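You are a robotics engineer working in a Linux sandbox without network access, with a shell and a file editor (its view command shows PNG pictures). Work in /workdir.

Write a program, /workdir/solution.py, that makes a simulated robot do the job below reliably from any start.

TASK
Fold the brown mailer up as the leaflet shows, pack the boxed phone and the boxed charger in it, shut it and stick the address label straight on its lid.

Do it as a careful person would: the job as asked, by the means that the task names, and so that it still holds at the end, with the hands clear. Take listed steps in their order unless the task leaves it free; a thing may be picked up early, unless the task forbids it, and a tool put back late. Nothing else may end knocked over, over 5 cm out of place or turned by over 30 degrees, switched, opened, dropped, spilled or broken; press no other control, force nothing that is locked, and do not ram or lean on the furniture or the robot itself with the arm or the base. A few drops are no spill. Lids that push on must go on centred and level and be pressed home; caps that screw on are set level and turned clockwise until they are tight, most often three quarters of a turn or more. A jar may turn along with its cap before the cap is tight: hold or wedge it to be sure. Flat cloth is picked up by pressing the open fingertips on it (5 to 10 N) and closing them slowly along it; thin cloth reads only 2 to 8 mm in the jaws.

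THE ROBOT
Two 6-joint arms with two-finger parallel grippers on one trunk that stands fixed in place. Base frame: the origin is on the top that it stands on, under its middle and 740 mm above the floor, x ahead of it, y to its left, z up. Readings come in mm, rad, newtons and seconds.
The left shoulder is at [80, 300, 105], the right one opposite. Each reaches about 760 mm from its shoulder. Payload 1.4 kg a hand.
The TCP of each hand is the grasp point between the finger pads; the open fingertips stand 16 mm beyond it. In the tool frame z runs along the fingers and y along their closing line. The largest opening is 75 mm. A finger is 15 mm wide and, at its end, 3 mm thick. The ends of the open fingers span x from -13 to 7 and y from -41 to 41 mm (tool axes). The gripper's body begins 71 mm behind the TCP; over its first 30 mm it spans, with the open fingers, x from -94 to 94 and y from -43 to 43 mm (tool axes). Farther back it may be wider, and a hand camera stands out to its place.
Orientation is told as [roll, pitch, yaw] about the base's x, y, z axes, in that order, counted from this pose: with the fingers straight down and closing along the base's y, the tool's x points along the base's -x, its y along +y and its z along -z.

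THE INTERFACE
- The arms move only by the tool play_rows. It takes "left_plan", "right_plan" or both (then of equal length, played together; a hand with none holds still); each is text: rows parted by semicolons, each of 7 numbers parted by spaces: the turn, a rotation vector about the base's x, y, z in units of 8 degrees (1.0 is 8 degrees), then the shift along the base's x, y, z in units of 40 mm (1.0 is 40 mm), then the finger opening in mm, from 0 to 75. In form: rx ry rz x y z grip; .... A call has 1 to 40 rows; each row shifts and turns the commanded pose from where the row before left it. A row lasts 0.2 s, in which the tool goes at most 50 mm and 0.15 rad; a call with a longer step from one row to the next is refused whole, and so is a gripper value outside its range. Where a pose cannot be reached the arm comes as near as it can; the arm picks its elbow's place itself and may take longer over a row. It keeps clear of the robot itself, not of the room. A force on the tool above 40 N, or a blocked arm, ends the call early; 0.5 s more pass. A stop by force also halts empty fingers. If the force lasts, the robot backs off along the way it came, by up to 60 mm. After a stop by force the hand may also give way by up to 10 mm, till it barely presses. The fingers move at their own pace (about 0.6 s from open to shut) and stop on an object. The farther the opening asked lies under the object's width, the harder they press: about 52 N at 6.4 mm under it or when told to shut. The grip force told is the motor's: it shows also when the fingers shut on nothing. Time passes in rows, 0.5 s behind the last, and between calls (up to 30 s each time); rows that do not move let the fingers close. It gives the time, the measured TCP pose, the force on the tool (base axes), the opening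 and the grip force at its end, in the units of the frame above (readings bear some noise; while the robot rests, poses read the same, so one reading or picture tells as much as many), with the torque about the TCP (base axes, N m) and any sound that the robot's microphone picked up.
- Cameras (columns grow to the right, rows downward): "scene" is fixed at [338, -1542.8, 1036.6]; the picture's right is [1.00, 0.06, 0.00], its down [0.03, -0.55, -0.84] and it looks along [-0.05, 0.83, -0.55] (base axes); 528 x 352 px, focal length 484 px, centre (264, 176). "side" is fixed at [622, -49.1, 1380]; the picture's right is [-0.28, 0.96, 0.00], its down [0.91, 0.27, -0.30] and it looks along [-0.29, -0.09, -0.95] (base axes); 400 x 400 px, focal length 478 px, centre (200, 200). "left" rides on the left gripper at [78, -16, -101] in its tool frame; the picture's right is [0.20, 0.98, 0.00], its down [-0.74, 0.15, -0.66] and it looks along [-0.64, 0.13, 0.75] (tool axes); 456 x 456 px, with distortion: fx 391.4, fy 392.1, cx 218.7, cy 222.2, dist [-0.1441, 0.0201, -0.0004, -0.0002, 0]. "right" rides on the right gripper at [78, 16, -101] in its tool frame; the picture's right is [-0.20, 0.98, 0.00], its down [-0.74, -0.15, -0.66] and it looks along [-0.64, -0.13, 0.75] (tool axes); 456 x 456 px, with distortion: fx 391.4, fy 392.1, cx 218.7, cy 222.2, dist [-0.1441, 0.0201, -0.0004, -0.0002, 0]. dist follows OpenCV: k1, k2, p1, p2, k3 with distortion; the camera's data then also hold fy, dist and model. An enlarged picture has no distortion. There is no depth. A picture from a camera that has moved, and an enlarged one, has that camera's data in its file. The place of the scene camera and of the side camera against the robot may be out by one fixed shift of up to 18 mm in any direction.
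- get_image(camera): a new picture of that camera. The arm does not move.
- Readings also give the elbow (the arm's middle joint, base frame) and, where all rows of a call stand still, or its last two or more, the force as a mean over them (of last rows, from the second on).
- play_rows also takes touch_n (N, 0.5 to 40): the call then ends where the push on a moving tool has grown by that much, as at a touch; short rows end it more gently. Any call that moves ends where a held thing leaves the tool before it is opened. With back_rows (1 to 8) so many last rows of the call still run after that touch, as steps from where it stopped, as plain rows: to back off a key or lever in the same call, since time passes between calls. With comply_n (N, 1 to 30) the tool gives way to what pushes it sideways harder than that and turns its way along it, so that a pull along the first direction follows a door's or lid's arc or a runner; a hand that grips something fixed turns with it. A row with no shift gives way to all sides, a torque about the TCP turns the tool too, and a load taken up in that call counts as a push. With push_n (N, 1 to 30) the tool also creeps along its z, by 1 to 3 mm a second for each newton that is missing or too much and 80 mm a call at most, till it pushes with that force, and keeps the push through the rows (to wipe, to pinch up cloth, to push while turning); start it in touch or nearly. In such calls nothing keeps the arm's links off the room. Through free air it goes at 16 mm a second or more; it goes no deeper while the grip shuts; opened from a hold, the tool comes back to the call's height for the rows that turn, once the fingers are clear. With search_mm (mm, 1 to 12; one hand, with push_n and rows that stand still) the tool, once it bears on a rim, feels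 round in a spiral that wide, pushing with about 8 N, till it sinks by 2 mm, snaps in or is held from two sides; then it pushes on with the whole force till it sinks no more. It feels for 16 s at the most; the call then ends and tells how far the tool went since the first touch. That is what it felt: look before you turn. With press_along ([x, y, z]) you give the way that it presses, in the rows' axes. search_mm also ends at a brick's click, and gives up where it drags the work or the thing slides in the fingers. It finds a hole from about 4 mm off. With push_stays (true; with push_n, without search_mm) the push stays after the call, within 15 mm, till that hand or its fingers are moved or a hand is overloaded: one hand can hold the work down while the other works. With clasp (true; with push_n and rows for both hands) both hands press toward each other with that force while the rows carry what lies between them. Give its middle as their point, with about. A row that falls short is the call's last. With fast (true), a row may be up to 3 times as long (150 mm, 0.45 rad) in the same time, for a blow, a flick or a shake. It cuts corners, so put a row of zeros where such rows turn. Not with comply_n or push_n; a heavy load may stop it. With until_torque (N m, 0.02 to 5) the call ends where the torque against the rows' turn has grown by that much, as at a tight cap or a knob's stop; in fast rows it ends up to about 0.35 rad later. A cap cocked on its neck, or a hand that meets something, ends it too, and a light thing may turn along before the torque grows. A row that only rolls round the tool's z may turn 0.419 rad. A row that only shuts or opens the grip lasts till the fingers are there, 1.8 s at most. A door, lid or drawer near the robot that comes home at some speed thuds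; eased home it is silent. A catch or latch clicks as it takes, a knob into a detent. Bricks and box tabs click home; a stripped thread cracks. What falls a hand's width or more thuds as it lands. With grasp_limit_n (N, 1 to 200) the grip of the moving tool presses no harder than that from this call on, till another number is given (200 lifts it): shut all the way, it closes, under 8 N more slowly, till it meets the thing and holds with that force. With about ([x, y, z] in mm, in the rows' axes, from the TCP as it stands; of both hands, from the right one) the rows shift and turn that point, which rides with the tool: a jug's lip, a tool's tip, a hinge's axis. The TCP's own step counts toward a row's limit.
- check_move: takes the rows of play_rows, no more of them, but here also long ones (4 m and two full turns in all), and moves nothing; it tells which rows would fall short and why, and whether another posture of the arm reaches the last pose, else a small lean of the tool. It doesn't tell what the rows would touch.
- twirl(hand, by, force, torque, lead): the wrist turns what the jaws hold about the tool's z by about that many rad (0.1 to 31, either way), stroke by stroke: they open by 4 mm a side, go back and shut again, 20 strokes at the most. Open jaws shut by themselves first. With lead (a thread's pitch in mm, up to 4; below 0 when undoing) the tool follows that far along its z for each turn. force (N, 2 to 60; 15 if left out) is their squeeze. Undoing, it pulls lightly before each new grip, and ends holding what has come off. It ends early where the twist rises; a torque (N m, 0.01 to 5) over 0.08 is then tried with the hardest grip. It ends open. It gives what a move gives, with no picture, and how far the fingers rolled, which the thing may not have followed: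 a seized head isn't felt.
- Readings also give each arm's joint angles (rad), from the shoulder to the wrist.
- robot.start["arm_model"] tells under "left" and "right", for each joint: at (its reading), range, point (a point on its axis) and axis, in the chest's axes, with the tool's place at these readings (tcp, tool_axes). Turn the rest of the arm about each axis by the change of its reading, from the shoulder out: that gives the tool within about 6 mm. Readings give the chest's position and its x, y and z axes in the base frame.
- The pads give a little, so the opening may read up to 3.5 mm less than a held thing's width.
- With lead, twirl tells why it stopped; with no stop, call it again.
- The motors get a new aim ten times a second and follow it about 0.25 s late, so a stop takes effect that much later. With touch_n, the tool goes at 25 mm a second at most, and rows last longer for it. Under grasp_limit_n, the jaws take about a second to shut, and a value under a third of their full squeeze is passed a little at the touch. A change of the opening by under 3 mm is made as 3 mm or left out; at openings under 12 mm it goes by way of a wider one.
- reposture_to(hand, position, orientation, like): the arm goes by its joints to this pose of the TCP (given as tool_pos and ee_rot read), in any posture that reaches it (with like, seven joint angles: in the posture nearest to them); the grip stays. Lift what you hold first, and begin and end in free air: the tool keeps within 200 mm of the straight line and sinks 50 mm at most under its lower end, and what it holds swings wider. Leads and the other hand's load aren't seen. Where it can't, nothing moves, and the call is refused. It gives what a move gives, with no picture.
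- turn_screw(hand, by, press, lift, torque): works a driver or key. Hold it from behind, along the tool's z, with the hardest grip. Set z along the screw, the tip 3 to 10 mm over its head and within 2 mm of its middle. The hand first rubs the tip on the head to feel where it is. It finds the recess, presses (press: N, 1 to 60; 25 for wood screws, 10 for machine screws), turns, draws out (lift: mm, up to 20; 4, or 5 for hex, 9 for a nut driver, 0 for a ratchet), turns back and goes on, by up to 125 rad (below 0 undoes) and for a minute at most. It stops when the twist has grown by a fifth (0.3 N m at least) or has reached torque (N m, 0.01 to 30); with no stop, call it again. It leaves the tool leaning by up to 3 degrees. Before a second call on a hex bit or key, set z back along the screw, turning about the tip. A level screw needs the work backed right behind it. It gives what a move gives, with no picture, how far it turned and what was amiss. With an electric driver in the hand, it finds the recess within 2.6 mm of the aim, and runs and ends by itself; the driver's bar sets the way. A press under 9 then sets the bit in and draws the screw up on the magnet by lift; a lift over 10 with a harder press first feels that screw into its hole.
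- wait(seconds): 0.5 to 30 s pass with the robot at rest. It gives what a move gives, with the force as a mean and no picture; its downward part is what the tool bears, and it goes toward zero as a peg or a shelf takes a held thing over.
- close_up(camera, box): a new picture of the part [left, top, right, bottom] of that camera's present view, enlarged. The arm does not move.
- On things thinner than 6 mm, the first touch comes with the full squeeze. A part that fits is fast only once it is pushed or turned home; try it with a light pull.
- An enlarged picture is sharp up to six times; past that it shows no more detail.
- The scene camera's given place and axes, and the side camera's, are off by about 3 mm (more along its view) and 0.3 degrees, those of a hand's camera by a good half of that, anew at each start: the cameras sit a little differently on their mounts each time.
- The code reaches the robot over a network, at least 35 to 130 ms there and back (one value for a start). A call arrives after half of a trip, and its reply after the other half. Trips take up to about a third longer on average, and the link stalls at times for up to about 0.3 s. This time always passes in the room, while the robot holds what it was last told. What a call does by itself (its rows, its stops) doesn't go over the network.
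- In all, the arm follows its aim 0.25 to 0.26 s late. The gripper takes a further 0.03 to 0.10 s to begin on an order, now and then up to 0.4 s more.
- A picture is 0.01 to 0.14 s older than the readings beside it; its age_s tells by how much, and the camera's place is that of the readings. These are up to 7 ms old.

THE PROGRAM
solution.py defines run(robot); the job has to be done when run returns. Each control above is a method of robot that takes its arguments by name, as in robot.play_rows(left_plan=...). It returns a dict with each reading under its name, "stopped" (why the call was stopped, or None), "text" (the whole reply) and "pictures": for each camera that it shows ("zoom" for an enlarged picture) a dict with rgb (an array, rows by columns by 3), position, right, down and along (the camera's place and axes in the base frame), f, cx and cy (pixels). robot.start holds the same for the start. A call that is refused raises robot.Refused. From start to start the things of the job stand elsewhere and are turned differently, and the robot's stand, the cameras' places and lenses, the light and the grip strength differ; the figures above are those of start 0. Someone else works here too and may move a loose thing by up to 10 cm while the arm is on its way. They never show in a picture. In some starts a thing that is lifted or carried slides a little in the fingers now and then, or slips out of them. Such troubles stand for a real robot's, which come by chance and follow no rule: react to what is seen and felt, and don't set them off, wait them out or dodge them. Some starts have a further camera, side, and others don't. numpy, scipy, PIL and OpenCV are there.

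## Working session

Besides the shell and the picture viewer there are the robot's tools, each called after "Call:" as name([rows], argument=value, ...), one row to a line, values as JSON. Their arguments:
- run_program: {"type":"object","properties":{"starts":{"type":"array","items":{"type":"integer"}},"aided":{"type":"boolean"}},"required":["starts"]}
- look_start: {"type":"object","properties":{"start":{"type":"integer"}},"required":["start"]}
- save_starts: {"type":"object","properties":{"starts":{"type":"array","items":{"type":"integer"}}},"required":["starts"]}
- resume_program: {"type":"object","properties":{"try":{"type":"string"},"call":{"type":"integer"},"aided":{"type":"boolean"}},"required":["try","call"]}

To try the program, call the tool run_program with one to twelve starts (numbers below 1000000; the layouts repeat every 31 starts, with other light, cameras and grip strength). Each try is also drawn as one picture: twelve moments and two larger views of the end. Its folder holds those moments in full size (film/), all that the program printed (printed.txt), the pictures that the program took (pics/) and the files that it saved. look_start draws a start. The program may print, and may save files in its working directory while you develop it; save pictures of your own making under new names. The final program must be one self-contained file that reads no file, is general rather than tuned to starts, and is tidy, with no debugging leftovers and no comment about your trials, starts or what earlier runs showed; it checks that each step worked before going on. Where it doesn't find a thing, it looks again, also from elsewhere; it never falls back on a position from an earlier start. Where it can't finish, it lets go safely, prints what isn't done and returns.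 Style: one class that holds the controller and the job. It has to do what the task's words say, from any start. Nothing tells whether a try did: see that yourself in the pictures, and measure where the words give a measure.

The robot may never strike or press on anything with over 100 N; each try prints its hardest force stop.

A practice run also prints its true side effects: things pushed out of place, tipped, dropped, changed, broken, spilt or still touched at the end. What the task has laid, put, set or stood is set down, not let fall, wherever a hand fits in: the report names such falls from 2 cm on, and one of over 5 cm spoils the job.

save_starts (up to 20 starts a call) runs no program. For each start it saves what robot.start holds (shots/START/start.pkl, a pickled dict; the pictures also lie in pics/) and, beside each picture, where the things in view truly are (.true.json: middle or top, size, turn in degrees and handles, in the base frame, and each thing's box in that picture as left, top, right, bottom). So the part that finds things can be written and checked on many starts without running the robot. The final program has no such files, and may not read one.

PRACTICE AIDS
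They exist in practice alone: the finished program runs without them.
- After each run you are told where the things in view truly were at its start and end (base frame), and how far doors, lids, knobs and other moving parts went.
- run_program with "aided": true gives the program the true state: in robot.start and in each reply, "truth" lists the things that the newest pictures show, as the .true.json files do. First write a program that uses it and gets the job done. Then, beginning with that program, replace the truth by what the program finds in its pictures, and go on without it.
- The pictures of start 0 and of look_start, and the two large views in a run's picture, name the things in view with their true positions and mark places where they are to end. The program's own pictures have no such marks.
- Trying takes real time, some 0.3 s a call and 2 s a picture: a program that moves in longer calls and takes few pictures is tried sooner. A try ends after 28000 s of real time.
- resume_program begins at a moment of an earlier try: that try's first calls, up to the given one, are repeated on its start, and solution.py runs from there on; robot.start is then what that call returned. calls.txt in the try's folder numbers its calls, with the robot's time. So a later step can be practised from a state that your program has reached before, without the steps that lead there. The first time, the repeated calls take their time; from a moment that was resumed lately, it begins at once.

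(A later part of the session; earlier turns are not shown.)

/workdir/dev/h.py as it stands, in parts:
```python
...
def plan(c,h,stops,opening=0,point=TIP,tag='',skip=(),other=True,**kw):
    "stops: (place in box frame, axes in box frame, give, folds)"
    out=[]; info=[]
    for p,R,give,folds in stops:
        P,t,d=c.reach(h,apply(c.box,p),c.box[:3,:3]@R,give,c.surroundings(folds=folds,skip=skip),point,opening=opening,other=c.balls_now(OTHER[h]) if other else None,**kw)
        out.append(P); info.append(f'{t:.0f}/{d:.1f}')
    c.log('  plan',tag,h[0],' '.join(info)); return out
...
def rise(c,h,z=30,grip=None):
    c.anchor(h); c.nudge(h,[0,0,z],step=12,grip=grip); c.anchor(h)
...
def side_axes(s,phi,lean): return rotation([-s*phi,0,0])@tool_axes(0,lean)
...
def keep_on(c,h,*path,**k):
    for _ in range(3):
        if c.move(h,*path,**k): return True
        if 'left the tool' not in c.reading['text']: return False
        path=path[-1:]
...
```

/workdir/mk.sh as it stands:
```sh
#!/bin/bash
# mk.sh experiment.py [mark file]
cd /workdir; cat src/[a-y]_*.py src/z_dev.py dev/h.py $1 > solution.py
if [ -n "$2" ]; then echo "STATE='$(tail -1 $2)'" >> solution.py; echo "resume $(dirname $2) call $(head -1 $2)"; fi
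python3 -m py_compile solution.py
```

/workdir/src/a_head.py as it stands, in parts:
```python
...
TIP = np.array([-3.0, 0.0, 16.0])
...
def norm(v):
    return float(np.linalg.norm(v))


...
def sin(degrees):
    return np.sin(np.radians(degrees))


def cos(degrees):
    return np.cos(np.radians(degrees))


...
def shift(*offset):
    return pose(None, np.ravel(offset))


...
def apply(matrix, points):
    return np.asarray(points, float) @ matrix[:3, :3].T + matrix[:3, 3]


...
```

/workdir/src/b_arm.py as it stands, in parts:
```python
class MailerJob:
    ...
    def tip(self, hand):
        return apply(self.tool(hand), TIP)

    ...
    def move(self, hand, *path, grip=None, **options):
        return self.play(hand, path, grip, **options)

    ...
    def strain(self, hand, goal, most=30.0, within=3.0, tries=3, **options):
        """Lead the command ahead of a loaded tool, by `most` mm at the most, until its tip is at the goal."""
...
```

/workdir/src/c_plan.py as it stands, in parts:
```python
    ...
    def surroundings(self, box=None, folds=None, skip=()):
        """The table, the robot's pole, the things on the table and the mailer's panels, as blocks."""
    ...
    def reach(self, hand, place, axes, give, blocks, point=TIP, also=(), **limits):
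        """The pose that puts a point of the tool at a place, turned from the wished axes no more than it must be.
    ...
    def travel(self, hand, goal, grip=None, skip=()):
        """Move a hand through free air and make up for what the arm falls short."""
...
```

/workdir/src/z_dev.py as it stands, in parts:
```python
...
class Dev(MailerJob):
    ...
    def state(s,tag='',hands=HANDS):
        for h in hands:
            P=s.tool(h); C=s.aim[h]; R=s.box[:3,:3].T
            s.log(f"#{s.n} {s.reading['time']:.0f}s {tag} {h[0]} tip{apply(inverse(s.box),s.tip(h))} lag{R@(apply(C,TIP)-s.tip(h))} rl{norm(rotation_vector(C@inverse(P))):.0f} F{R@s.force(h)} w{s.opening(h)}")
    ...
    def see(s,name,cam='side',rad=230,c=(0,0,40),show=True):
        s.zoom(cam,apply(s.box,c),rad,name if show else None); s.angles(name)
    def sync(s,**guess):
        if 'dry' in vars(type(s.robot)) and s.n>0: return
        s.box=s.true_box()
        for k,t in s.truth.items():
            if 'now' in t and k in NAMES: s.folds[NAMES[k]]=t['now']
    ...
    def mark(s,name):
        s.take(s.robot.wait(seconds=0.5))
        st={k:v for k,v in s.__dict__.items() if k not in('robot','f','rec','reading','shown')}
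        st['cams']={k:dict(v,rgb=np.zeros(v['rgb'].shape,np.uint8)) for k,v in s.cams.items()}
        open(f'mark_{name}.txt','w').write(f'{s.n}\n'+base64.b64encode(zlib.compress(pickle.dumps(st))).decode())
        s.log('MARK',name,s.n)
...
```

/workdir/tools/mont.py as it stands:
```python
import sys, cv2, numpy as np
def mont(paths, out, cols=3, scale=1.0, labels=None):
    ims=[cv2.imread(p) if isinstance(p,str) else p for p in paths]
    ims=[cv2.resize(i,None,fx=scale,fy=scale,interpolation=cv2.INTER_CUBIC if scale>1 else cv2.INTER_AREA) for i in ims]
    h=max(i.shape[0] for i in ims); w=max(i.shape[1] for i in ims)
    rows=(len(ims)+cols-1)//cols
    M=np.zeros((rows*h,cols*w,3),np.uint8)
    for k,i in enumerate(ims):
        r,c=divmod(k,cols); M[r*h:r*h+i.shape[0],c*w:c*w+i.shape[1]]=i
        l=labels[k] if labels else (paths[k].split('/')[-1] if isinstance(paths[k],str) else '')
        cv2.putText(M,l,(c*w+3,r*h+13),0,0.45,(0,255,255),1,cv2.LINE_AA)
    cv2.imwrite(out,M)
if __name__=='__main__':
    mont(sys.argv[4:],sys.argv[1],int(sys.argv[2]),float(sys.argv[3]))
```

```bash
cd /workdir && cat dev/h.py
```

```text
def setup(c,k=13,edge=398):
    if k in OFF: c.joint_offset={'left':np.array(OFF[k][0]),'right':np.array(OFF[k][1])}
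    c.anchor(*HANDS); c.sync(); c.edge=edge
    for n,m in(('feeder','label feeder'),('phone','boxed phone'),('charger','boxed charger')):
        if m in c.truth: t=c.truth[m]; c.things[n]=(flat_pose(*t['centre'][:2],t['yaw']),np.array(t['size']))
def up(P,z): return shift(0,0,z)@P
def plan(c,h,stops,opening=0,point=TIP,tag='',skip=(),other=True,**kw):
    "stops: (place in box frame, axes in box frame, give, folds)"
    out=[]; info=[]
    for p,R,give,folds in stops:
        P,t,d=c.reach(h,apply(c.box,p),c.box[:3,:3]@R,give,c.surroundings(folds=folds,skip=skip),point,opening=opening,other=c.balls_now(OTHER[h]) if other else None,**kw)
        out.append(P); info.append(f'{t:.0f}/{d:.1f}')
    c.log('  plan',tag,h[0],' '.join(info)); return out
def hold(c,h,p,R,force=20,grip=50,give=(10,15,30),other=False):
    P,=plan(c,h,[([*p,CARD+4],R,give,{})],grip,tag='hold',also=[(0,0,25)],other=other)
    c.travel(h,up(P,25),grip); c.move(h,P); c.move(h,rest=9,push_n=force,press_along=[0,0,-1],push_stays=True,tag='hold')
def rise(c,h,z=30,grip=None):
    c.anchor(h); c.nudge(h,[0,0,z],step=12,grip=grip); c.anchor(h)
def away(c,h):
    s=1 if h=='left' else -1
    c.travel(h,tip_pose(tool_axes(180,20),[330,s*330,170]))
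def grab_wall(c,h,Y,side,lean=10,depth=28):
    a=c.folds['front']
    P,=plan(c,h,[([66.4+(63-depth)*cos(a),Y,64.5-depth],tool_axes(90*side,lean),(0,20,0),{})],40,tag='grab',skip=['front'],also=[(0,0,45)])
    c.travel(h,up(P,45),40); c.move(h,P,step=10); c.move(h,grip=0,tag='grabbed')
def carry(c,h,boxes,lift=7,side=1,lean=10):
    G=inverse(c.box)@c.aim[h]; W=[]
    for B in boxes: W.append(up(B@G,lift))
    c.move(h,up(c.aim[h],lift),step=5); c.move(h,*W,step=10); c.move(h,boxes[-1]@G,step=4,tag='carried'); c.box=boxes[-1]
def carry2(c,h,goal,Y,side,lean,depth=28):
    a=c.folds['front']; G=tip_pose(tool_axes(90*side,lean),[66.4+(63-depth)*cos(a),Y,64.5-depth])
    c.log('  carry trouble',[round(c.trouble(h,between(c.box,goal,t)@G,c.surroundings(between(c.box,goal,t),skip=['front']),0,c.balls_now(OTHER[h]))) for t in(0,.5,1)])
    P=c.box@G; c.travel(h,up(P,45),40); c.move(h,P,step=10); c.move(h,grip=0)
    c.move(h,up(P,7),step=5); c.move(h,*[up(between(c.box,goal,t)@G,7) for t in(.25,.5,.75,1)],step=10); c.move(h,goal@G,step=4); c.box=goal
    c.move(h,grip=30); rise(c,h,50)
def side_axes(s,phi,lean): return rotation([-s*phi,0,0])@tool_axes(0,lean)
def ear(c,h,s,f,last=145,phi=40,lean=20,show=True):
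    n=('front ear' if f>0 else 'back ear',s); g=(10,15,20)
    at=lambda e,r=42,hh=38,off=4:apply(panel_pose(n,{**c.folds,n:e}),[f*(66.4+hh),s*(104.8+r),-off])
    R=side_axes(s,phi,lean)
    W=plan(c,h,[(at(0,60,70,30),R,g,{}),(at(0,off=28),R,g,{})]+[(at(e),R,g,{n:e}) for e in np.linspace(0,last,7)]+[(at(last-70,50,75),R,g,{n:85})],skip=[n],tag=short(n))
    c.travel(h,W[0],0); c.move(h,*W[1:9],step=8,tag='ear'); c.strain(h,W[8],most=15,within=2); c.state('ear',[h]); c.see('ear',rad=170,show=show)
    c.move(h,W[7],W[6],W[9],step=10); c.see('ear off',rad=170,show=False); c.sync()
def ear(c,h,s,f,last=150,lean=20,show=True,secs=0):
    n=('front ear' if f>0 else 'back ear',s); g=(10,15,20)
    at=lambda e,r=50,hh=16,off=4:apply(panel_pose(n,{**c.folds,n:e}),[f*(66.4+hh),s*(104.8+r),-off])
    R=lambda e:side_axes(s,np.interp(e,[60,130],[52,25]),lean)
    W=plan(c,h,[(at(min(0,c.folds[n]),60,60,30),R(0),g,{}),(at(min(0,c.folds[n]),off=25),R(0),g,{})]+[(at(e,hh=np.interp(e,[60,130],[16,24])),R(e),g,{n:e}) for e in np.linspace(0,last,7)]+[(at(last-70,50,75),R(130),g,{n:85})],skip=[n],tag=short(n))
    c.travel(h,W[0],0); c.move(h,*W[1:9],step=8,tag='ear'); c.strain(h,W[8],most=15,within=2); c.state('ear',[h]); c.see('ear',rad=170,show=show)
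    if secs: c.take(c.robot.wait(seconds=secs))
    c.move(h,W[7],W[6],W[9],step=10); c.see('ear off',rad=170,show=False); c.sync()
def things(c):
    for n,m in(('feeder','label feeder'),('phone','boxed phone'),('charger','boxed charger'),('label','address label')):
        if m in c.truth: t=c.truth[m]; c.things[n]=(flat_pose(*t['centre'][:2],t['yaw']),np.array([*t['size'][:2],78 if n=='label' else t['size'][2]]))

def local(c,h): return apply(inverse(c.box),c.tip(h))
def crease(c,h,f,Y,goal=153,secs=10):
    n='front' if f>0 else 'back'; g=(10,10,10); H=lambda r:tool_axes(90,0,-f*r)
    arc=lambda a,r:vec(f*(66.4+r*cos(a)),Y,r*sin(a))
    W=plan(c,h,[([f*125,Y,30],H(56),g,{})]+[(arc(a,44)-[f*8*sin(a),0,0],H(56),g,{}) for a in(65,85,100,115)]+[(arc(a,48)+3*vec(f*sin(a),0,-cos(a))-[f*10,0,0],H(45),g,{}) for a in(130,140)],skip=[n,'lid','flap',('wing',1),('wing',-1),(n+' ear',1),(n+' ear',-1)])
    c.travel(h,W[0],0); c.move(h,*W[1:],step=10,tag='in')
    for k in range(10):
        p=local(c,h); a=np.degrees(np.arctan2(p[2]-1.5,f*p[0]-66.4))
        if a>goal or norm(c.force(h))>28: break
        c.nudge(h,c.box[:3,:3]@vec(-f*0.6,0,-0.8)*np.clip(1.3*(goal+1-a),2,8),step=4)
    c.state(f'polar {a:.0f}',[h]); c.take(c.robot.wait(seconds=secs)); c.see('held',show=False)
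    c.move(h,*W[:0:-1],W[0],step=10); c.see('off',show=False)
def stand_lid(c,h,s,bend=22):
    g=(10,10,15); R=side_axes(s,78,-5); sk=['lid','back',('wing',s),('back ear',s),'flap']
    at=lambda b,l,off:apply(panel_pose('lid',{'back':b,'lid':l}),[-129.3-45,s*72,-off])
    b,l=c.folds['back'],c.folds['lid']
    W=plan(c,h,[(at(b,l,30)+[0,s*110,0],R,g,{}),(at(b,l,25),R,g,{}),(at(90,l,7),R,g,{'back':90}),(at(90,0,7),R,g,{'back':90,'lid':0}),(at(90,bend,7),R,g,{'back':90,'lid':bend})],skip=sk,tag='lid')
    c.travel(h,W[0],0); c.move(h,*W[1:],step=8); c.strain(h,W[-1],most=15,within=2); c.state('lid',[h]); c.see('lid',rad=200)
    c.move(h,W[3],W[2],W[0],step=10); c.see('lid off',show=False); c.sync()
def nudge_front(c,h,s):
    g=(10,15,20); R=side_axes(s,30,25)
    W=plan(c,h,[([105,s*75,75],R,g,{}),([100,s*75,45],R,g,{}),([66,s*75,45],R,g,{})],skip=['front',('front ear',s)],tag='nudge')
    c.travel(h,W[0],0); c.move(h,*W[1:],step=8,tag='nudge'); c.see('nudge',show=False); c.move(h,W[1],W[0],step=10); c.see('nudge off',show=False); c.sync()
def side(c,h,s,X=-20,X2=None,lean=22,u=112):
    g=(0,12,0); sk=[(n,s) for n in('outer','rim','inner','front ear','back ear')]; X2=X if X2 is None else X2
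    R=lambda phi:side_axes(s,phi,lean)
    arc=lambda a,r=103:[X+(X2-X)*min(1,a/50),s*(108.2+r*cos(a)-14*sin(a)*(a<60)),1.5+r*sin(a)]
    W=plan(c,h,[([X,s*265,25],R(54),g,{}),([X,s*260,-12],R(54),g,{}),([X,s*212,-12],R(54),g,{})]+[(arc(a),R(54),g,{}) for a in(10,30,50,70,88)],skip=sk,tag='side')
    c.travel(h,W[0],0); c.move(h,*W[1:],step=8,tag='raised'); c.see('raised',rad=170)
    if c.truth[('left' if s<0 else 'right')+' outer wall']['now']<40: return
    for U,L in(((84,94),(124,54)),((72,78),(u+3,44)),((69,62),(u,40)),((73,48),(u,35)),((82,37),(u,31)),((92,31),(u-1,30))):
        d=np.subtract(L,U); w=norm(d); phi=np.degrees(np.arctan2(-d[1],d[0]))
        P,=plan(c,h,[([X2,s*L[0],L[1]],R(phi),g,{})],w,point=(-3,-s*w/2,16),skip=sk,tag=f'phi {phi:.0f} w {w:.0f}')
        lag=apply(c.aim[h],TIP)-c.tip(h)
        if not c.move(h,shift(0.7*lag)@P,grip=[w],step=5): c.move(h,P,grip=[w],step=5)
        c.strain(h,P,most=18,within=2,tries=2); c.state('roll',[h]); c.see(f'roll{U[1]}',rad=150,show=U[1]<40)
    P,=plan(c,h,[([X2,s*105,30],R(0),g,{})],10,skip=sk)
    c.mark('rolled')
    if not c.move(h,P,grip=0,step=5,rest=3,tag='squeeze'): c.move(h,P,grip=0,step=5,rest=3,tag='squeeze')
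    c.see('squeeze',rad=150)
    c.move(h,grip=30); rise(c,h,60); c.see('off',rad=170)

def flatten(c,h,f,goal=158,secs=10,tag=''):
    "press a leaning wall down"
    for k in range(12):
        F=c.box[:3,:3].T@c.force(h); p=local(c,h)+0.3*F; a=np.degrees(np.arctan2(p[2]-1.5,f*p[0]-66.4))-3
        if a>goal or norm(F)>30: break
        c.nudge(h,c.box[:3,:3]@vec(-f*0.3,0,-0.95)*np.clip(1.1*(goal+1-a),2,7),step=4)
    c.state(f'{tag} est {a:.0f}',[h]); c.take(c.robot.wait(seconds=secs)); c.see('held',show=False)
def ear(c,h,s,f,last=150,lean=20,show=False,secs=10):
    n=('front ear' if f>0 else 'back ear',s); g=(10,15,20); w={n[0].split()[0]:90}; e0=min(0,c.folds[n])
    at=lambda e,r=50,hh=16,off=4:apply(panel_pose(n,{**w,n:e}),[f*(66.4+hh),s*(104.8+r),-off])
    R=lambda e:side_axes(s,np.interp(e,[60,130],[52,25]),lean)
    W=plan(c,h,[(at(e0,60,70,32),R(0),g,{}),(at(e0,off=28),R(0),g,{})]+[(at(e,hh=np.interp(e,[60,130],[16,24])),R(e),g,{n:e}) for e in np.linspace(e0,last,8)]+[(at(last-70,50,75),R(130),g,{n:85})],skip=[n],tag=short(n))
    c.travel(h,W[0],0); c.move(h,*W[1:10],step=8); c.strain(h,W[9],most=15,within=2); c.state('ear',[h]); c.see('ear',rad=170,show=show)
    if secs: c.take(c.robot.wait(seconds=secs))
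    c.move(h,W[8],W[7],W[10],step=10); c.see('ear off',rad=170,show=False); c.sync()

def overfold(c,h,f,Y,R,goal=160,secs=10):
    n='front' if f>0 else 'back'; g=(10,12,12); a0=c.folds[n]
    arc=lambda a,r,off=0:vec(f*(66.4+r*cos(a)+off*sin(a)),Y,1.5+r*sin(a)-off*cos(a))
    W=plan(c,h,[(arc(a0,50,35)+[0,0,10],R(a0),g,{})]+[(arc(a,48,-4),R(a),g,{}) for a in np.linspace(a0,140,6)],skip=[n,'lid','flap',('wing',1),('wing',-1),(n+' ear',1),(n+' ear',-1)],tag='over')
    c.travel(h,W[0],0); c.move(h,*W[1:],step=10)
    for k in range(12):
        F=c.box[:3,:3].T@c.force(h); p=local(c,h)+0.3*F; u=vec(f*p[0]-66.4,p[2]-1.5); a=bearing(u)
        if a>goal or norm(F)>28: break
        d=arc(min(goal+2,a+9),48)-p; d[1]=0
        c.nudge(h,c.box[:3,:3]@(d*1.3),step=4)
    c.state(f'est {a:.0f} k {k}',[h]); c.take(c.robot.wait(seconds=secs)); c.see('held',c=(0,0,60))
    c.move(h,*W[::-1],step=10); c.see('off',show=False); c.sync()

def bear(c,h,f,goal,secs=10,r=50):
    arc=lambda a:vec(f*(66.4+r*cos(a)),0,1.5+r*sin(a))
    for k in range(12):
        F=c.box[:3,:3].T@c.force(h); p=local(c,h)+0.3*F; u=vec(f*p[0]-66.4,p[2]-1.5); a=bearing(u)
        if a>goal-1 or norm(F)>28: break
        d=arc(min(goal+1,a+8))-p; d[1]=0
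        c.nudge(h,c.box[:3,:3]@(d*1.3),step=4)
    c.state(f'est {a:.0f} k {k}'); c.take(c.robot.wait(seconds=secs)); c.see('held',c=(0,0,60),show=False)
def overfold(c,h,f,Y,R,goal=160,secs=10):
    n='front' if f>0 else 'back'; g=(10,12,12); a0=c.folds[n]
    arc=lambda a,r,off=0:vec(f*(66.4+r*cos(a)+off*sin(a)),Y,1.5+r*sin(a)-off*cos(a))
    W=plan(c,h,[(arc(a0,50,35)+[0,0,10],R(a0),g,{})]+[(arc(a,50,-2),R(a),g,{}) for a in np.linspace(a0,135,6)],skip=[n,'lid','flap',('wing',1),('wing',-1),(n+' ear',1),(n+' ear',-1)],tag='over')
    c.travel(h,W[0],0); c.move(h,*W[1:],step=10); bear(c,h,f,goal,secs)
    c.move(h,*W[::-1],step=10); c.see('off',show=False); c.sync()

def keep_on(c,h,*path,**k):
    for _ in range(3):
        if c.move(h,*path,**k): return True
        if 'left the tool' not in c.reading['text']: return False
        path=path[-1:]
def side(c,h,s,X=-15,X2=15,lean=25,u=112):
    g=(0,12,0); sk=[(n,s) for n in('outer','rim','inner','front ear','back ear')]
    R=lambda phi:side_axes(s,phi,lean)
    arc=lambda a,r=103:[X+(X2-X)*min(1,a/50),s*(108.2+r*cos(a)-14*sin(a)*(a<60)),1.5+r*sin(a)]
    W=plan(c,h,[([X,s*265,25],R(54),g,{}),([X,s*260,-12],R(54),g,{}),([X,s*212,-12],R(54),g,{})]+[(arc(a),R(54),g,{}) for a in(10,30,50,70,88)],skip=sk,tag='side')
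    c.travel(h,W[0],0); c.move(h,*W[1:],step=8,tag='raised'); c.see('raised',rad=170,show=False)
    for U,L in(((84,94),(124,54)),((72,78),(u+3,44)),((69,62),(u,40)),((71,44),(u,33)),((78,27),(u,22)),((84,15),(u,14))):
        d=np.subtract(L,U); w=norm(d); phi=np.degrees(np.arctan2(-d[1],d[0]))
        P,t,_=c.reach(h,apply(c.box,[X2,s*L[0],L[1]]),c.box[:3,:3]@R(phi),g,c.surroundings(skip=sk),(-3,-s*w/2,16),opening=w,margin=0)
        keep_on(c,h,shift(0.7*(apply(c.aim[h],TIP)-c.tip(h)))@P,grip=[w],step=5)
        c.strain(h,P,most=15,within=3,tries=1); c.state('roll',[h]); c.see(f'roll{U[1]}',rad=150,show=False)
    at=lambda z:c.reach(h,apply(c.box,[X2,s*105.5,z]),c.box[:3,:3]@R(0),g,c.surroundings(skip=sk),opening=9,margin=0)[0]
    keep_on(c,h,at(16),grip=0,rest=4,step=4,grasp_limit_n=12,tag='squeeze'); c.see('squeeze',rad=150,show=False)
    keep_on(c,h,at(28),step=3,rest=3,tag='up'); c.see('up',rad=150,show=False)
    keep_on(c,h,at(28),rest=2,grasp_limit_n=4); keep_on(c,h,at(14),step=2,tag='down'); c.see('down',rad=150,show=False)
    c.move(h,grip=30,grasp_limit_n=200); rise(c,h,75); c.see('off',rad=170); c.sync()
```

```bash
cd /workdir && cat dev/x9.py dev/x8.py; echo ----; cat runs/041_start13/log.txt | cut -c1-240; echo; echo ---; cat runs/039_start13/log.txt | cut -c1-240; echo ---; cat runs/037_start13/log.txt | cut -c1-240
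```

```text
def exp(c):
    setup(c); things(c)
    R=tool_axes(110,15); P=c.box@tip_pose(R,[-20,0,7])
    c.travel('left',up(P,25),60); c.move('left',P)
    c.move('left',rest=5,push_n=8); c.nudge('left',[60,0,0],step=4,rest=2,push_n=8,tag='drag'); rise(c,'left',25)
    c.see('drag',show=False); c.sync()
    hold(c,'left',(-40,55),tool_axes(110,15),20,0)
    Y=-45; g=(10,10,10); h='right'
    arc=lambda a,r:vec(66.4+r*cos(a),Y,r*sin(a))
    H=tool_axes(180,-35,45)
    W=plan(c,h,[([160,Y,30],H,g,{}),([150,Y,-15],H,g,{}),([116,Y,-15],H,g,{})]+[(arc(a,48)+[-14*sin(a),0,0],tool_axes(180,-35+a*0.3,45-a*0.1),g,{}) for a in (0,20,40,60,80,100,120)]+[(arc(a,48)+3*vec(sin(a),0,-cos(a))-[16,0,0],tool_axes(180,5,30),g,{}) for a in(135,145)],point=(6,0,16),skip=['front',('front ear',1),('front ear',-1)])
    c.travel(h,W[0],0); c.move(h,*W[1:],step=8,tag='145'); c.see('145',show=False)
    flatten(c,h,1)
    rise(c,h,30); c.nudge(h,[70,0,40],step=10); rise(c,'left',60); c.see('off'); c.sync(); away(c,h)
    carry2(c,'left',flat_pose(328,101,100),30,1,10); c.see('S2',show=False); c.sync(); c.mark('S2')
    back(c)
def back(c):
    h='right'
    hold(c,'left',(28,10),tool_axes(90,10,-12),20,0)
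    g=(10,10,10); H=tool_axes(90,0,56); Y=-82
    arc=lambda a,r,Y=Y:vec(-66.4-r*cos(a),Y,r*sin(a))
    lid=lambda a,r:vec(-126+10*(a>80)-r*cos(a),Y+25,22*min(1,a/100)+r*sin(a))
    sk=['back','lid','flap',('wing',1),('wing',-1),('back ear',1),('back ear',-1)]
    W=plan(c,h,[([-345,Y+25,25],H,g,{}),([-340,Y+25,-18],H,g,{}),([-292,Y+25,-18],H,g,{})]+[(lid(a,r),H,g,{}) for a,r in((10,160),(30,148),(50,130),(64,112),(90,98),(120,92))],skip=sk)
    c.travel(h,W[0],0); c.move(h,*W[1:],step=10,tag='lid'); c.see('lid',c=(-100,0,60),rad=200); c.take(c.robot.wait(seconds=3))
    W=plan(c,h,[(lid(60,95),H,g,{}),([-175,Y,30],H,g,{}),([-155,Y,-10],H,g,{}),([-110,Y,-10],H,g,{})]+[(arc(a,44,np.interp(a,[25,100],[Y,-35]))+[10*sin(a),0,0],H,g,{}) for a in(25,45,65,85,100,115)]+[(arc(a,48,-35)+3*vec(-sin(a),0,-cos(a))+[12,0,0],tool_axes(90,0,45),g,{}) for a in(132,)],skip=sk)
    c.move(h,*W[:3],step=10,tag='down'); c.see('down',c=(-100,0,60),rad=200)
    if not c.move(h,W[3],step=6,tag='under'): return
    c.see('under',c=(-100,0,60),rad=200,show=False)
    c.move(h,*W[4:],step=8,tag='130'); c.see('130',c=(-50,0,100),rad=200); c.mark('130')
    c.anchor(h); c.nudge(h,[0,0,-16],step=6,tag='bear'); c.see('bear',show=False)
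    c.anchor('left'); c.nudge('left',[0,0,20],step=10); c.nudge('left',c.box[:3,:3]@vec(25,0,55),step=10); c.nudge('left',c.box[:3,:3]@vec(120,0,30),step=15); c.state('free',[h]); c.see('free')
    flatten(c,h,-1)
    c.anchor(h); c.nudge(h,c.box[:3,:3]@vec(-25,0,22),step=6); c.nudge(h,c.box[:3,:3]@vec(-80,0,0),step=10); c.see('off'); c.sync(); c.mark('back')
def exp(c):
    rise(c,'right',80); away(c,'right'); c.sync()
    carry2(c,'left',flat_pose(325,-10,205),-50,-1,28); c.see('S4',show=False); c.sync()
    hold(c,'left',(15,-40),tool_axes(-90,15),22,0); c.see('held',show=False); c.sync()
    ear(c,'right',1,1); ear(c,'right',1,-1); c.mark('ears2')
    side(c,'right',1); rise(c,'left',80); c.mark('side2')
----
  carry trouble [0, 0, 0]
  T#228 S4 [320. -12.   2.] -155 0 back=88 front=90 be-=90 fe-=90 i-=98 o-=90 r-=82 lid=-19 be+=-39? fe+=-32 flap=-1
  plan hold l 0/0.0
#231 377s hold l tip[ 15.  -40.4   3.2] lag[0.  0.4 3.8] rl0 F[ 0.9 -1.2 20.4] w0.0
  T#232 held [320. -12.   2.] -155 0 back=88 front=90 be-=90 fe-=90 i-=98 o-=90 r-=82 lid=-19 be+=-39? fe+=-32 flap=-1?
  plan fe+ r 0/0.0 0/0.0 0/0.0 0/0.0 0/0.0 0/0.0 0/0.0 0/0.0 0/0.0 0/0.2 0/0.0
#236 389s ear r tip[36.8 63.2 24.9] lag[ 4.4 -0.2  0.9] rl1 F[-4.4  0.8  0.8] w0.0
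  T#237 ear [320. -12.   2.] -155 0 back=88 front=90 be-=90 fe-=90 i-=98 o-=90 r-=82 lid=-19? be+=-39 fe+=163 flap=-1?
  T#240 ear off [321. -12.   2.] -155 0 back=88 front=90 be-=90 fe-=90 i-=98 o-=90 r-=82 lid=-19? be+=-38? fe+=98 flap=-1?
  plan be+ r 0/0.0 0/0.0 0/0.0 0/0.0 0/0.0 0/0.0 0/0.0 0/0.0 3/1.1 0/0.4 0/0.0
#245 418s ear r tip[-37.   64.6  25.1] lag[-3.  -3.4  1.5] rl1 F[ 2.9 -0.5  0.6] w0.0
  T#246 ear [321. -12.   2.] -155 0 back=88 front=90 be-=90 fe-=90 i-=98 o-=90 r-=82 lid=-19? be+=149 fe+=98 flap=-1?
  T#249 ear off [321. -12.   2.] -155 0 back=88 front=90 be-=90 fe-=90 i-=98 o-=90 r-=82 lid=-19? be+=88 fe+=98 flap=-1?
MARK ears2 250
  plan side r 0/0.0 0/0.0 0/0.0 0/0.0 0/0.0 0/0.0 0/0.0 0/0.0
#252 443s raised r tip[ 15.9 112.4 103.4] lag[-0.9 -0.6  1. ] rl1 F[-2.8  2.6 -0.3] w0.0
  T#253 raised [321. -12.   2.] -155 0 back=88 front=90 be-=90 fe-=90 i-=98 o-=90 r-=82 lid=-19? be+=88? fe+=98 i+=5 o+=85 r+=6 flap=-1?
#255 446s roll r tip[ 13.6 103.   75.8] lag[ 2.4  3.1 -5.1] rl2 F[-1.   1.1  3.8] w56.8
  T#256 roll94 [321. -12.   2.] -155 0 back=88? front=90 be-=90 fe-=90 i-=98 o-=90 r-=82 lid=-19? be+=90 fe+=98 i+=13 o+=90 r+=29 flap=-1?
#257 447s roll r tip[13.8 91.6 61.3] lag[ 2.9  4.1 -3.9] rl2 F[-3.1  2.8  2.6] w54.0
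  T#258 roll78 [321. -12.   2.] -155 0 back=88? front=90 be-=90 fe-=90 i-=98 o-=90 r-=82 lid=-19? be+=90 fe+=98 i+=13 o+=90 r+=62 flap=-1?
#259 449s roll r tip[14.5 90.5 52.1] lag[ 2.5  2.9 -3.8] rl2 F[-3.2  0.7  2.5] w48.7
  T#260 roll62 [321. -12.   2.] -155 0 back=88? front=90 be-=90 fe-=90 i-=98 o-=90 r-=82 lid=-19? be+=90 fe+=98 i+=10 o+=90 r+=87 flap=-1?
#262 451s roll r tip[13.2 90.3 39.4] lag[ 5.4  6.  -5.6] rl3 F[-2.9 -2.6  3.6] w43.0
  T#263 roll44 [321. -12.   2.] -155 0 back=88? front=90 be-=90 fe-=90 i-=98 o-=90 r-=82 lid=-19? be+=90 fe+=97 i+=24 o+=90 r+=99 flap=-1?
#264 452s roll r tip[13.4 93.1 24.9] lag[ 5.4  6.1 -4.3] rl3 F[-0.3 -0.2  2.9] w34.6
  T#265 roll27 [321. -12.   2.] -155 0 back=88? front=90 be-=90 fe-=90 i-=98 o-=90 r-=82 lid=-19? be+=90 fe+=94 i+=48 o+=90 r+=99 flap=-1?
#266 454s roll r tip[14.3 95.4 15. ] lag[ 4.5  6.9 -3.5] rl3 F[1.3 0.7 4.4] w28.1
  T#267 roll15 [321. -12.   2.] -155 0 back=88? front=90 be-=90 fe-=90 i-=98 o-=90 r-=82 lid=-19? be+=90 fe+=92 i+=61 o+=90 r+=99 flap=-1?
#268 455s squeeze r tip[13.7 96.2 15.9] lag[1.3 9.3 0.1] rl3 F[ 2.9 -0.6 -1.4] w26.0
  T#269 squeeze [321. -12.   2.] -155 0 back=88 front=90 be-=90 fe-=90 i-=98 o-=90 r-=82 lid=-19? be+=90 fe+=90 i+=63 o+=89 r+=98 flap=-1?
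#270 458s up r tip[16.  99.1 25.7] lag[-1.   6.4  2.3] rl2 F[ 0.1 -1.9 -5. ] w22.6
  T#271 up [320. -13.   2.] -156 0 back=88 front=90 be-=90 fe-=90 i-=98 o-=90 r-=82 lid=-19? be+=90 fe+=90 i+=67 o+=89 r+=95 flap=-1?
#273 461s down r tip[14.4 98.3 18.6] lag[ 0.6  7.2 -4.6] rl3 F[ 3.1 -1.8 12.1] w24.5
  T#274 down [320. -13.   2.] -156 0 back=88 front=90 be-=90 fe-=90 i-=98 o-=90 r-=82 lid=-19? be+=90 fe+=90 i+=67 o+=89 r+=95 flap=-1?
  T#277 off [320. -13.   2.] -156 0 back=88 front=90 be-=90 fe-=90 i-=98 o-=90 r-=82 lid=-19? be+=88 fe+=89 i+=38 o+=56 r+=60 flap=-1?
MARK side2 279

---
squeeze 9.2 [90.0, 69.8, 110.3]
   >> heard: click, click
#191 330s down l tip[  16.6 -106.4   30.5] lag[-1.6  1.4 -2.5] rl0 F[ 0.9 -0.3  8.2] w9.5
down 9.5 [90.0, 80.2, 100.1]
#193 331s down l tip[  14.9 -106.4   26.2] lag[ 0.1  1.4 -4.2] rl0 F[ 3.7 -1.   7.7] w9.5
down 9.5 [90.0, 80.6, 99.8]
#195 332s down l tip[  13.4 -107.1   20.5] lag[ 1.6  2.1 -4.5] rl1 F[ 1.9 -0.   9.1] w9.4
down 9.4 [90.0, 81.7, 98.7]
open 20.4 [89.6, 81.4, 97.8]
squeeze 9.0 [90.1, 81.8, 98.6]
#202 338s down l tip[  16.2 -106.3   30. ] lag[-1.2  1.3 -2. ] rl0 F[-2.3  1.3  6.6] w9.0
down 9.0 [90.0, 81.8, 98.6]
#204 340s down l tip[  16.6 -106.3   28.7] lag[-1.6  1.3 -6.7] rl0 F[ 3.  -1.3 15.2] w9.0
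down 9.0 [90.0, 81.8, 98.6]
#206 341s down l tip[  16.3 -106.8   27.1] lag[ -1.3   1.8 -11.1] rl0 F[ 6.4 -1.1 24.6] w9.0
down 9.0 [90.0, 81.8, 98.6]
open 20.0 [89.6, 81.6, 97.7]
  T#214 off [336. -75.   2.] 153 0 back=88 front=88 be-=90? fe-=90 i-=98 o-=90 r-=82 lid=-18? be+=-39 fe+=-32 flap=-1?
MARK side1 215
---
#155 296s z24 w28 l tip[ 16.6 -97.4  23.5] lag[-1.6 -1.6  0.5] rl1 F[-3.7  0.9  1.3] w27.1
  T#156 z24 [337. -78.   2.] 152 0 back=86 front=86 be-=90 fe-=90 i-=60 o-=89 r-=98 lid=-18? be+=-39 fe+=-32 flap=-1?
#157 297s z12 w28 l tip[ 13.2 -98.2  15.3] lag[ 1.8 -0.8 -3.3] rl1 F[ 2.8 -0.5  3.4] w27.1
  T#158 z12 [337. -78.   2.] 152 0 back=86 front=86 be-=90 fe-=90 i-=63 o-=89 r-=98 lid=-18? be+=-39 fe+=-32 flap=-1?
   >> stopped in row 5 (left hand): the held thing left the tool; the commanded pose is now the measured one
#160 301s z20 w18 l tip[  13.3 -102.1   18.7] lag[1.7 0.1 1.3] rl0 F[-1.6 -0.5 -4.5] w16.4
  T#161 z20 [337. -78.   2.] 152 0 back=86 front=86 be-=90 fe-=90 i-=97 o-=89 r-=74 lid=-18? be+=-39 fe+=-32 flap=-1?
   >> stopped in row 5 (left hand): the held thing left the tool; the commanded pose is now the measured one
#163 304s z28 w10 l tip[  16.7 -106.1   24.1] lag[-1.7  1.1  3.9] rl1 F[-3.9  0.8 -6.9] w9.4
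  T#164 z28 [336. -76.   3.] 153 1 back=86 front=86 be-=90 fe-=90 i-=109 o-=90 r-=71 lid=-18? be+=-39 fe+=-32 o+=1 flap=-1?
#165 305s z30 w6 l tip[  17.1 -105.8   24.7] lag[-2.1  0.8  5.3] rl1 F[-4.3  1.5 -2.3] w8.6
  T#166 z30 [336. -76.   3.] 153 1 back=86 front=86 be-=90 fe-=90 i-=110 o-=90 r-=70 lid=-18? be+=-39 fe+=-32 o+=1 flap=-1?
#167 307s z22 w6 l tip[  18.1 -106.3   21. ] lag[-3.1  1.3  1. ] rl1 F[-4.   0.1  0. ] w8.6
  T#168 z22 [336. -76.   2.] 153 0 back=86 front=86 be-=90 fe-=90 i-=109 o-=90 r-=71 lid=-18? be+=-39 fe+=-32 flap=-1?
#169 308s z22 w16 l tip[  17.6 -106.3   21.2] lag[-2.6  1.3  0.8] rl1 F[-0.9  0.  -2.1] w15.6
  T#170 z22 [336. -76.   2.] 153 0 back=86 front=86 be-=90 fe-=90 i-=109 o-=90 r-=70 lid=-18? be+=-39 fe+=-32 flap=-1?
  T#173 off [336. -76.   2.] 153 0 back=86 front=86 be-=90 fe-=90 i-=109 o-=90 r-=69 lid=-18? be+=-39? fe+=-32 flap=-1?
MARK side1 174
```

```bash
cd /workdir && cat tools/off.py tools/dry.py; ls tools view dev old; cat dev/fit1.py
```

```text
import glob,pickle,sys,os,json
exec(compile(''.join(open(f).read() for f in sorted(glob.glob('/workdir/src/[a-y]_*.py'))),'SRC','exec'))
np.set_printoptions(precision=1, suppress=True, linewidth=200)
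sys.path.insert(0,'/workdir/tools')
from mont import mont
class Fake:
    def __init__(s,k): s.start=pickle.load(open(f'/workdir/shots/{k}/start.pkl','rb'))
def truth(s):
    th={}
    for c in ['scene','side','left','right']:
        for t in json.load(open(f'/workdir/shots/{s}/pics/000_{c}.true.json'))['things']: th[t['name']]=t
    return th
# dry run of solution.py on a perfect, contact-free robot: python3 tools/dry.py START
import sys,os,pickle,json,numpy as np
k=int(sys.argv[1]); G={}; os.makedirs('/tmp/dry',exist_ok=True); os.chdir('/tmp/dry'); exec(open('/workdir/solution.py').read(),G)
from scipy.spatial.transform import Rotation as Rot
class Robot:
    dry=1
    class Refused(Exception): pass
    def __init__(s):
        s.start=pickle.load(open(f'/workdir/shots/{k}/start.pkl','rb')); th={}
        for c in ['scene','side','left','right']:
            for t in json.load(open(f'/workdir/shots/{k}/pics/000_{c}.true.json'))['things']: th[t['name']]=t
        s.j=G['MailerJob'](s); s.P={h:s.j.read_pose(h) for h in G['HANDS']}; s.r=dict(s.start,text='')
        if 'STATE' in G:
            st=pickle.loads(G['zlib'].decompress(G['base64'].b64decode(G['STATE']))); s.P=dict(st['sent']); s.upd(); s.r['time']=1; s.start=dict(s.r)
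        else: s.start['truth']=list(th.values())
    def upd(s):
        for h,P in s.P.items():
            q=s.j.solve(h,P)[0]; s.r[h+'_joint angles']=np.insert(q,2,0); s.r[h+'_tool_pos']=P[:3,3].copy(); s.r[h+'_ee_rot']=Rot.from_matrix(P[:3,:3]@G['TOOL_DOWN']).as_euler('xyz')
    def play_rows(s,left_plan=None,right_plan=None,**kw):
        s.r=dict(s.r)
        for h,p in(('left',left_plan),('right',right_plan)):
            for row in (p.split(';') if p else []):
                v=np.array(row.split(),float); assert np.linalg.norm(v[:3])*8<8.6 and np.linalg.norm(v[3:6])<1.25,row
                s.P[h]=G['pose'](G['rotation'](v[:3]*8)@s.P[h][:3,:3],s.P[h][:3,3]+v[3:6]*40); s.r[h+'_gripper_width']=v[6]
        s.r['time']+=0.5+0.2*len((left_plan or right_plan).split(';')); s.upd(); return s.r
    def wait(s,seconds): return s.r
    def close_up(s,camera,box): return dict(s.r,pictures={'zoom':dict(rgb=np.zeros((9,9,3),np.uint8))})
    def get_image(s,camera): return dict(s.r,pictures={camera:dict(rgb=np.zeros((9,9,3),np.uint8))})
G['run'](Robot())
print(''.join(l for l in open('log.txt') if not l.startswith(('#','  T#','MARK'))))
dev:
blank.py
ctl.py
e1.py
e2.py
e3.py
e4.py
e5.py
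fit1.py
h.py
help.py
kin.py
maps.py
model0.py
reach.py
rect.py
t1.py
t2.py
t3.py
v1.py
v2.py
v3.py
v3b.py
x1.py
x2.py
x3.py
x4.py
x5.py
x6.py
x7.py
x8.py
x9.py

old:
dev0

tools:
dry.py
mont.py
off.py

view:
a.png
cal13.pkl
rect_raw.png
from scipy.ndimage import map_coordinates
from scipy.optimize import least_squares
def cardness(rgb):
    f=cv2.GaussianBlur(rgb.astype(np.float32),(0,0),0.8)+6
    return np.log(f[...,0]/f[...,2])*0.5+np.log(f[...,0]/f[...,1])
def samples(poly,step=4):
    P=[];N=[]
    for a,b in zip(poly,np.roll(poly,-1,0)):
        L=np.linalg.norm(b-a)
        if L<6: continue
        t=(b-a)/L
        for s in np.arange(2,L-1.5,step): P.append(a+t*s); N.append([t[1],-t[0]])
    return np.array(P),np.array(N)
SP,SN=samples(OUT)
cut=(abs(abs(SP[:,0])-68.6)<1)&(abs(SP[:,1])>105)&(abs(SP[:,1])<168)
SP,SN=SP[~cut],SN[~cut]
for sx in(1,-1):
  for sy in(1,-1):
    P,N=samples(np.array([(21,99.3),(49,99.3),(49,104),(21,104)])+[0 if sx>0 else -70,0 if sy>0 else -203.3],3)
    SP=np.r_[SP,P];SN=np.r_[SN,-N]
def hand_mask(rgb):
    g=cv2.GaussianBlur(rgb.astype(np.float32),(0,0),1.5)
    return cv2.dilate(((g.max(-1)<62)).astype(np.uint8),np.ones((7,7)))>0
def delta(x,c): return T(None,c+x[3:6])@T(rv(x[:3]/200))@T(None,-c)
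def fit_flat(p,B,C0=None,mask=None,prior=(12,6),reach=(30,20,12,6,4,3)):
    C0=cam_T(p) if C0 is None else C0
    F=cardness(p['rgb']); H,W=F.shape; x=np.zeros(6); c=C0[:3,3]
    if mask is None: mask=np.zeros((H,W),bool)
    N3=np.c_[SN,np.zeros(len(SN))]@B[:3,:3].T
    X=ap(B,np.c_[SP,np.full(len(SP),3.)])
    facing=((c-X)*N3).sum(1)>0
    slot=(abs(SP[:,0])<50)&(abs(SP[:,1])<105)
    for R in reach:
        C=delta(x,c)@C0
        Y=ap(inv(C),X); uv=project(p,X,C)
        t=project(p,X+np.cross([0,0,1],N3),C)-uv; n=np.c_[t[:,1],-t[:,0]]; n/=np.linalg.norm(n,axis=1)[:,None]
        n*=np.sign(((project(p,X+N3,C)-uv)*n).sum(1))[:,None]
        ok=(Y[:,2]>30)&(np.hypot(Y[:,0],Y[:,1])<Y[:,2])&(uv>3).all(1)&(uv[:,0]<W-4)&(uv[:,1]<H-4)
        s=np.arange(-R-2,R+2.1,0.5)
        Q=uv[:,None]+n[:,None]*s[None,:,None]
        pr=map_coordinates(F,[Q[...,1],Q[...,0]],order=1,mode='nearest')
        mk=map_coordinates(mask.astype(np.uint8),[Q[...,1],Q[...,0]],order=0,cval=1)
        g=(pr[:,:-6]-pr[:,6:])*(1-mk[:,3:-3]); ss=s[3:-3]
        k=(g*np.exp(-0.5*(ss/(R*1.0))**2)).argmax(1); gg=g[np.arange(len(g)),k]
        ok&=gg>0.08
        if ok.sum()<15: return None
        tgt=uv+n*ss[k][:,None]
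        def res(x):
            r=((project(p,X[ok],delta(x,c)@C0)-tgt[ok])*n[ok]).sum(1)
            return r
        for it in range(6):
            r=res(x); Jm=np.stack([(res(x+e*0.1)-r)/0.1 for e in np.eye(6)],1)
            w=1/(1+(r/(R/4))**2)/max(1,R/3)**2*0.3
            Pm=np.diag([1/prior[0]**2]*3+[1/prior[1]**2]*3)
            Hs=Jm.T@(Jm*w[:,None])+Pm
            x=x-np.linalg.solve(Hs,Jm.T@(w*r)+Pm@x)
    r=res(x)
    return delta(x,c)@C0,np.linalg.inv(Hs),(abs(r)<1.5).sum(),np.median(abs(r)),x,(X[ok],tgt[ok],n[ok],abs(r)<1.5)
```

```bash
cd /workdir && cat >> dev/h.py <<'EOF'

def side(c,h,s,X=-15,X2=15,lean=25,u=112):
    g=(0,12,0); sk=[(n,s) for n in('outer','rim','inner','front ear','back ear')]
    R=lambda phi:side_axes(s,phi,lean)
    arc=lambda a,r=103:[X+(X2-X)*min(1,a/50),s*(108.2+r*cos(a)-14*sin(a)*(a<60)),1.5+r*sin(a)]
    W=plan(c,h,[([X,s*265,25],R(54),g,{}),([X,s*260,-12],R(54),g,{}),([X,s*212,-12],R(54),g,{})]+[(arc(a),R(54),g,{}) for a in(10,30,50,70,88)],skip=sk,tag='side')
    c.travel(h,W[0],0); c.move(h,*W[1:],step=8,tag='raised'); c.see('raised',rad=170,show=False)
    for U,L in(((84,94),(124,54)),((72,78),(u+3,44)),((69,62),(u,40)),((71,44),(u,33)),((78,27),(u,22)),((84,15),(u,14))):
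        d=np.subtract(L,U); w=norm(d); phi=np.degrees(np.arctan2(-d[1],d[0]))
        P,t,_=c.reach(h,apply(c.box,[X2,s*L[0],L[1]]),c.box[:3,:3]@R(phi),g,c.surroundings(skip=sk),(-3,-s*w/2,16),opening=w,margin=0)
        keep_on(c,h,shift(0.7*(apply(c.aim[h],TIP)-c.tip(h)))@P,grip=[w],step=5)
        c.strain(h,P,most=15,within=3,tries=1); c.state('roll',[h])
    at=lambda y,z:c.reach(h,apply(c.box,[X2,s*y,z]),c.box[:3,:3]@R(0),g,c.surroundings(skip=sk),opening=9,margin=0)[0]
    keep_on(c,h,at(103,21),grip=[17],rest=2,step=3,tag='squeeze'); c.see('squeeze',rad=150,show=False)
    keep_on(c,h,at(105.5,29),grip=[8],step=3,rest=2,tag='up'); c.see('up',rad=150,show=False)
    keep_on(c,h,at(105.5,29),grip=16,rest=2); keep_on(c,h,at(105.5,38),step=4); keep_on(c,h,at(105.5,38),grip=0,rest=3,grasp_limit_n=4,tag='light'); keep_on(c,h,at(105.5,24),step=2,tag='down'); c.see('down',rad=150,show=False)
    c.move(h,grip=30,grasp_limit_n=200); rise(c,h,75); c.see('off',rad=170); c.sync()
EOF
cat > dev/x8.py <<'EOF'
def exp(c):
    side(c,'right',1); rise(c,'left',80); c.see('done',rad=220,c=(-40,0,80)); c.see('done','scene',rad=220,c=(-40,0,80)); c.mark('side2')
EOF
./mk.sh dev/x8.py runs/041_start13/mark_ears2.txt
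```

```text
resume runs/041_start13 call 250
```

Call:
resume_program(try="041_start13", call=250, aided=true)

```text
start 13: the program ran to its end; ended at 472 s after 29 calls; force stops 0; side effects: none; picture: runs/042_start13/film.png
truly, at the start (base frame, mm): brown mailer middle [262.0, 17.0, 2.0], turned 92.0 degrees; boxed phone middle [286.0, -343.0, 9.0], turned -174.0 degrees; brown mailer inside top [258.0, 16.0, 3.0], turned 92.0 degrees; boxed charger middle [173.0, -410.0, 10.0], turned 87.0 degrees; address label middle [367.0, 341.0, 75.0], turned 83.0 degrees; label feeder middle [330.0, 346.0, 38.0], turned 83.0 degrees; brown mailer right front ear middle [354.0, 155.0, 2.0], turned to -0.0 degrees (shut 90.0, open 0.0); brown mailer right inner wall middle [254.0, 226.0, 2.0], turned to 0.0 degrees (shut 90.0, open 0.0); brown mailer left inner wall middle [270.0, -193.0, 2.0], turned to 0.0 degrees (shut 90.0, open 0.0); brown mailer right wall top middle [255.0, 191.0, 2.0], turned to 0.0 degrees (shut 90.0, open 0.0); brown mailer left front ear middle [364.0, -115.0, 2.0], turned to -0.0 degrees (shut 90.0, open 0.0); brown mailer left wall top middle [268.0, -158.0, 2.0], turned to 0.0 degrees (shut 90.0, open 0.0); brown mailer right outer wall middle [257.0, 156.0, 2.0], turned to 0.0 degrees (shut 90.0, open 0.0); brown mailer left outer wall middle [267.0, -123.0, 2.0], turned to 0.0 degrees (shut 90.0, open 0.0); brown mailer front wall middle [360.0, 20.0, 2.0], turned to 0.0 degrees (shut 90.0, open 0.0); brown mailer right back ear middle [160.0, 148.0, 2.0], turned to 0.0 degrees (shut 90.0, open 0.0)
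truly, at the end (base frame, mm): brown mailer middle [321.0, -13.0, 2.0], turned -65.0 degrees; boxed phone middle [286.0, -345.0, 9.0], turned -174.0 degrees; brown mailer inside top [325.0, -11.0, 3.0], turned -65.0 degrees; boxed charger middle [173.0, -410.0, 10.0], turned 87.0 degrees; address label middle [367.0, 341.0, 75.0], turned 83.0 degrees; brown mailer right wall top middle [365.0, -108.0, 66.0], turned to 69.3 degrees (shut 90.0, open 0.0); brown mailer left wall top middle [277.0, 83.0, 65.0], turned to 81.6 degrees (shut 90.0, open 0.0); brown mailer right inner wall middle [363.0, -105.0, 36.0], turned to 109.4 degrees (shut 90.0, open 0.0); brown mailer left inner wall middle [279.0, 80.0, 34.0], turned to 97.6 degrees (shut 90.0, open 0.0); brown mailer right front ear middle [332.0, -123.0, 32.0], turned to 89.6 degrees (shut 90.0, open 0.0); brown mailer right outer wall middle [366.0, -111.0, 33.0], turned to 89.9 degrees (shut 90.0, open 0.0); brown mailer left outer wall middle [276.0, 86.0, 33.0], turned to 89.6 degrees (shut 90.0, open 0.0); brown mailer front wall middle [261.0, -40.0, 33.0], turned to 89.6 degrees (shut 90.0, open 0.0); brown mailer right back ear middle [399.0, -92.0, 33.0], turned to 89.6 degrees (shut 90.0, open 0.0); brown mailer back wall middle [382.0, 16.0, 33.0], turned to 88.3 degrees (shut 90.0, open 0.0); brown mailer right lid wing middle [455.0, -84.0, 127.0], turned to 0.1 degrees (shut 90.0, open 0.0)
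truly, parts that move: brown mailer right front ear turns from 90 (shut) to 0 (open) degrees: -0 at the start, -32 to 163.5 on the way, 89.6 at the end; brown mailer right inner wall turns from 90 (shut) to 0 (open) degrees: 0 at the start, 0 to 110.7 on the way, 109.4 at the end; brown mailer left inner wall turns from 90 (shut) to 0 (open) degrees: 0 at the start, 0 to 97.7 on the way, 97.6 at the end; brown mailer right wall top turns from 90 (shut) to 0 (open) degrees: 0 at the start, 0 to 99.3 on the way, 69.3 at the end; brown mailer left front ear turns from 90 (shut) to 0 (open) degrees: -0 at the start, -0 to 89.6 on the way, 89.6 at the end; brown mailer left wall top turns from 90 (shut) to 0 (open) degrees: 0 at the start, 0 to 81.6 on the way, 81.6 at the end; brown mailer right outer wall turns from 90 (shut) to 0 (open) degrees: 0 at the start, 0 to 90.4 on the way, 89.9 at the end; brown mailer left outer wall turns from 90 (shut) to 0 (open) degrees: 0 at the start, 0 to 89.6 on the way, 89.6 at the end
```

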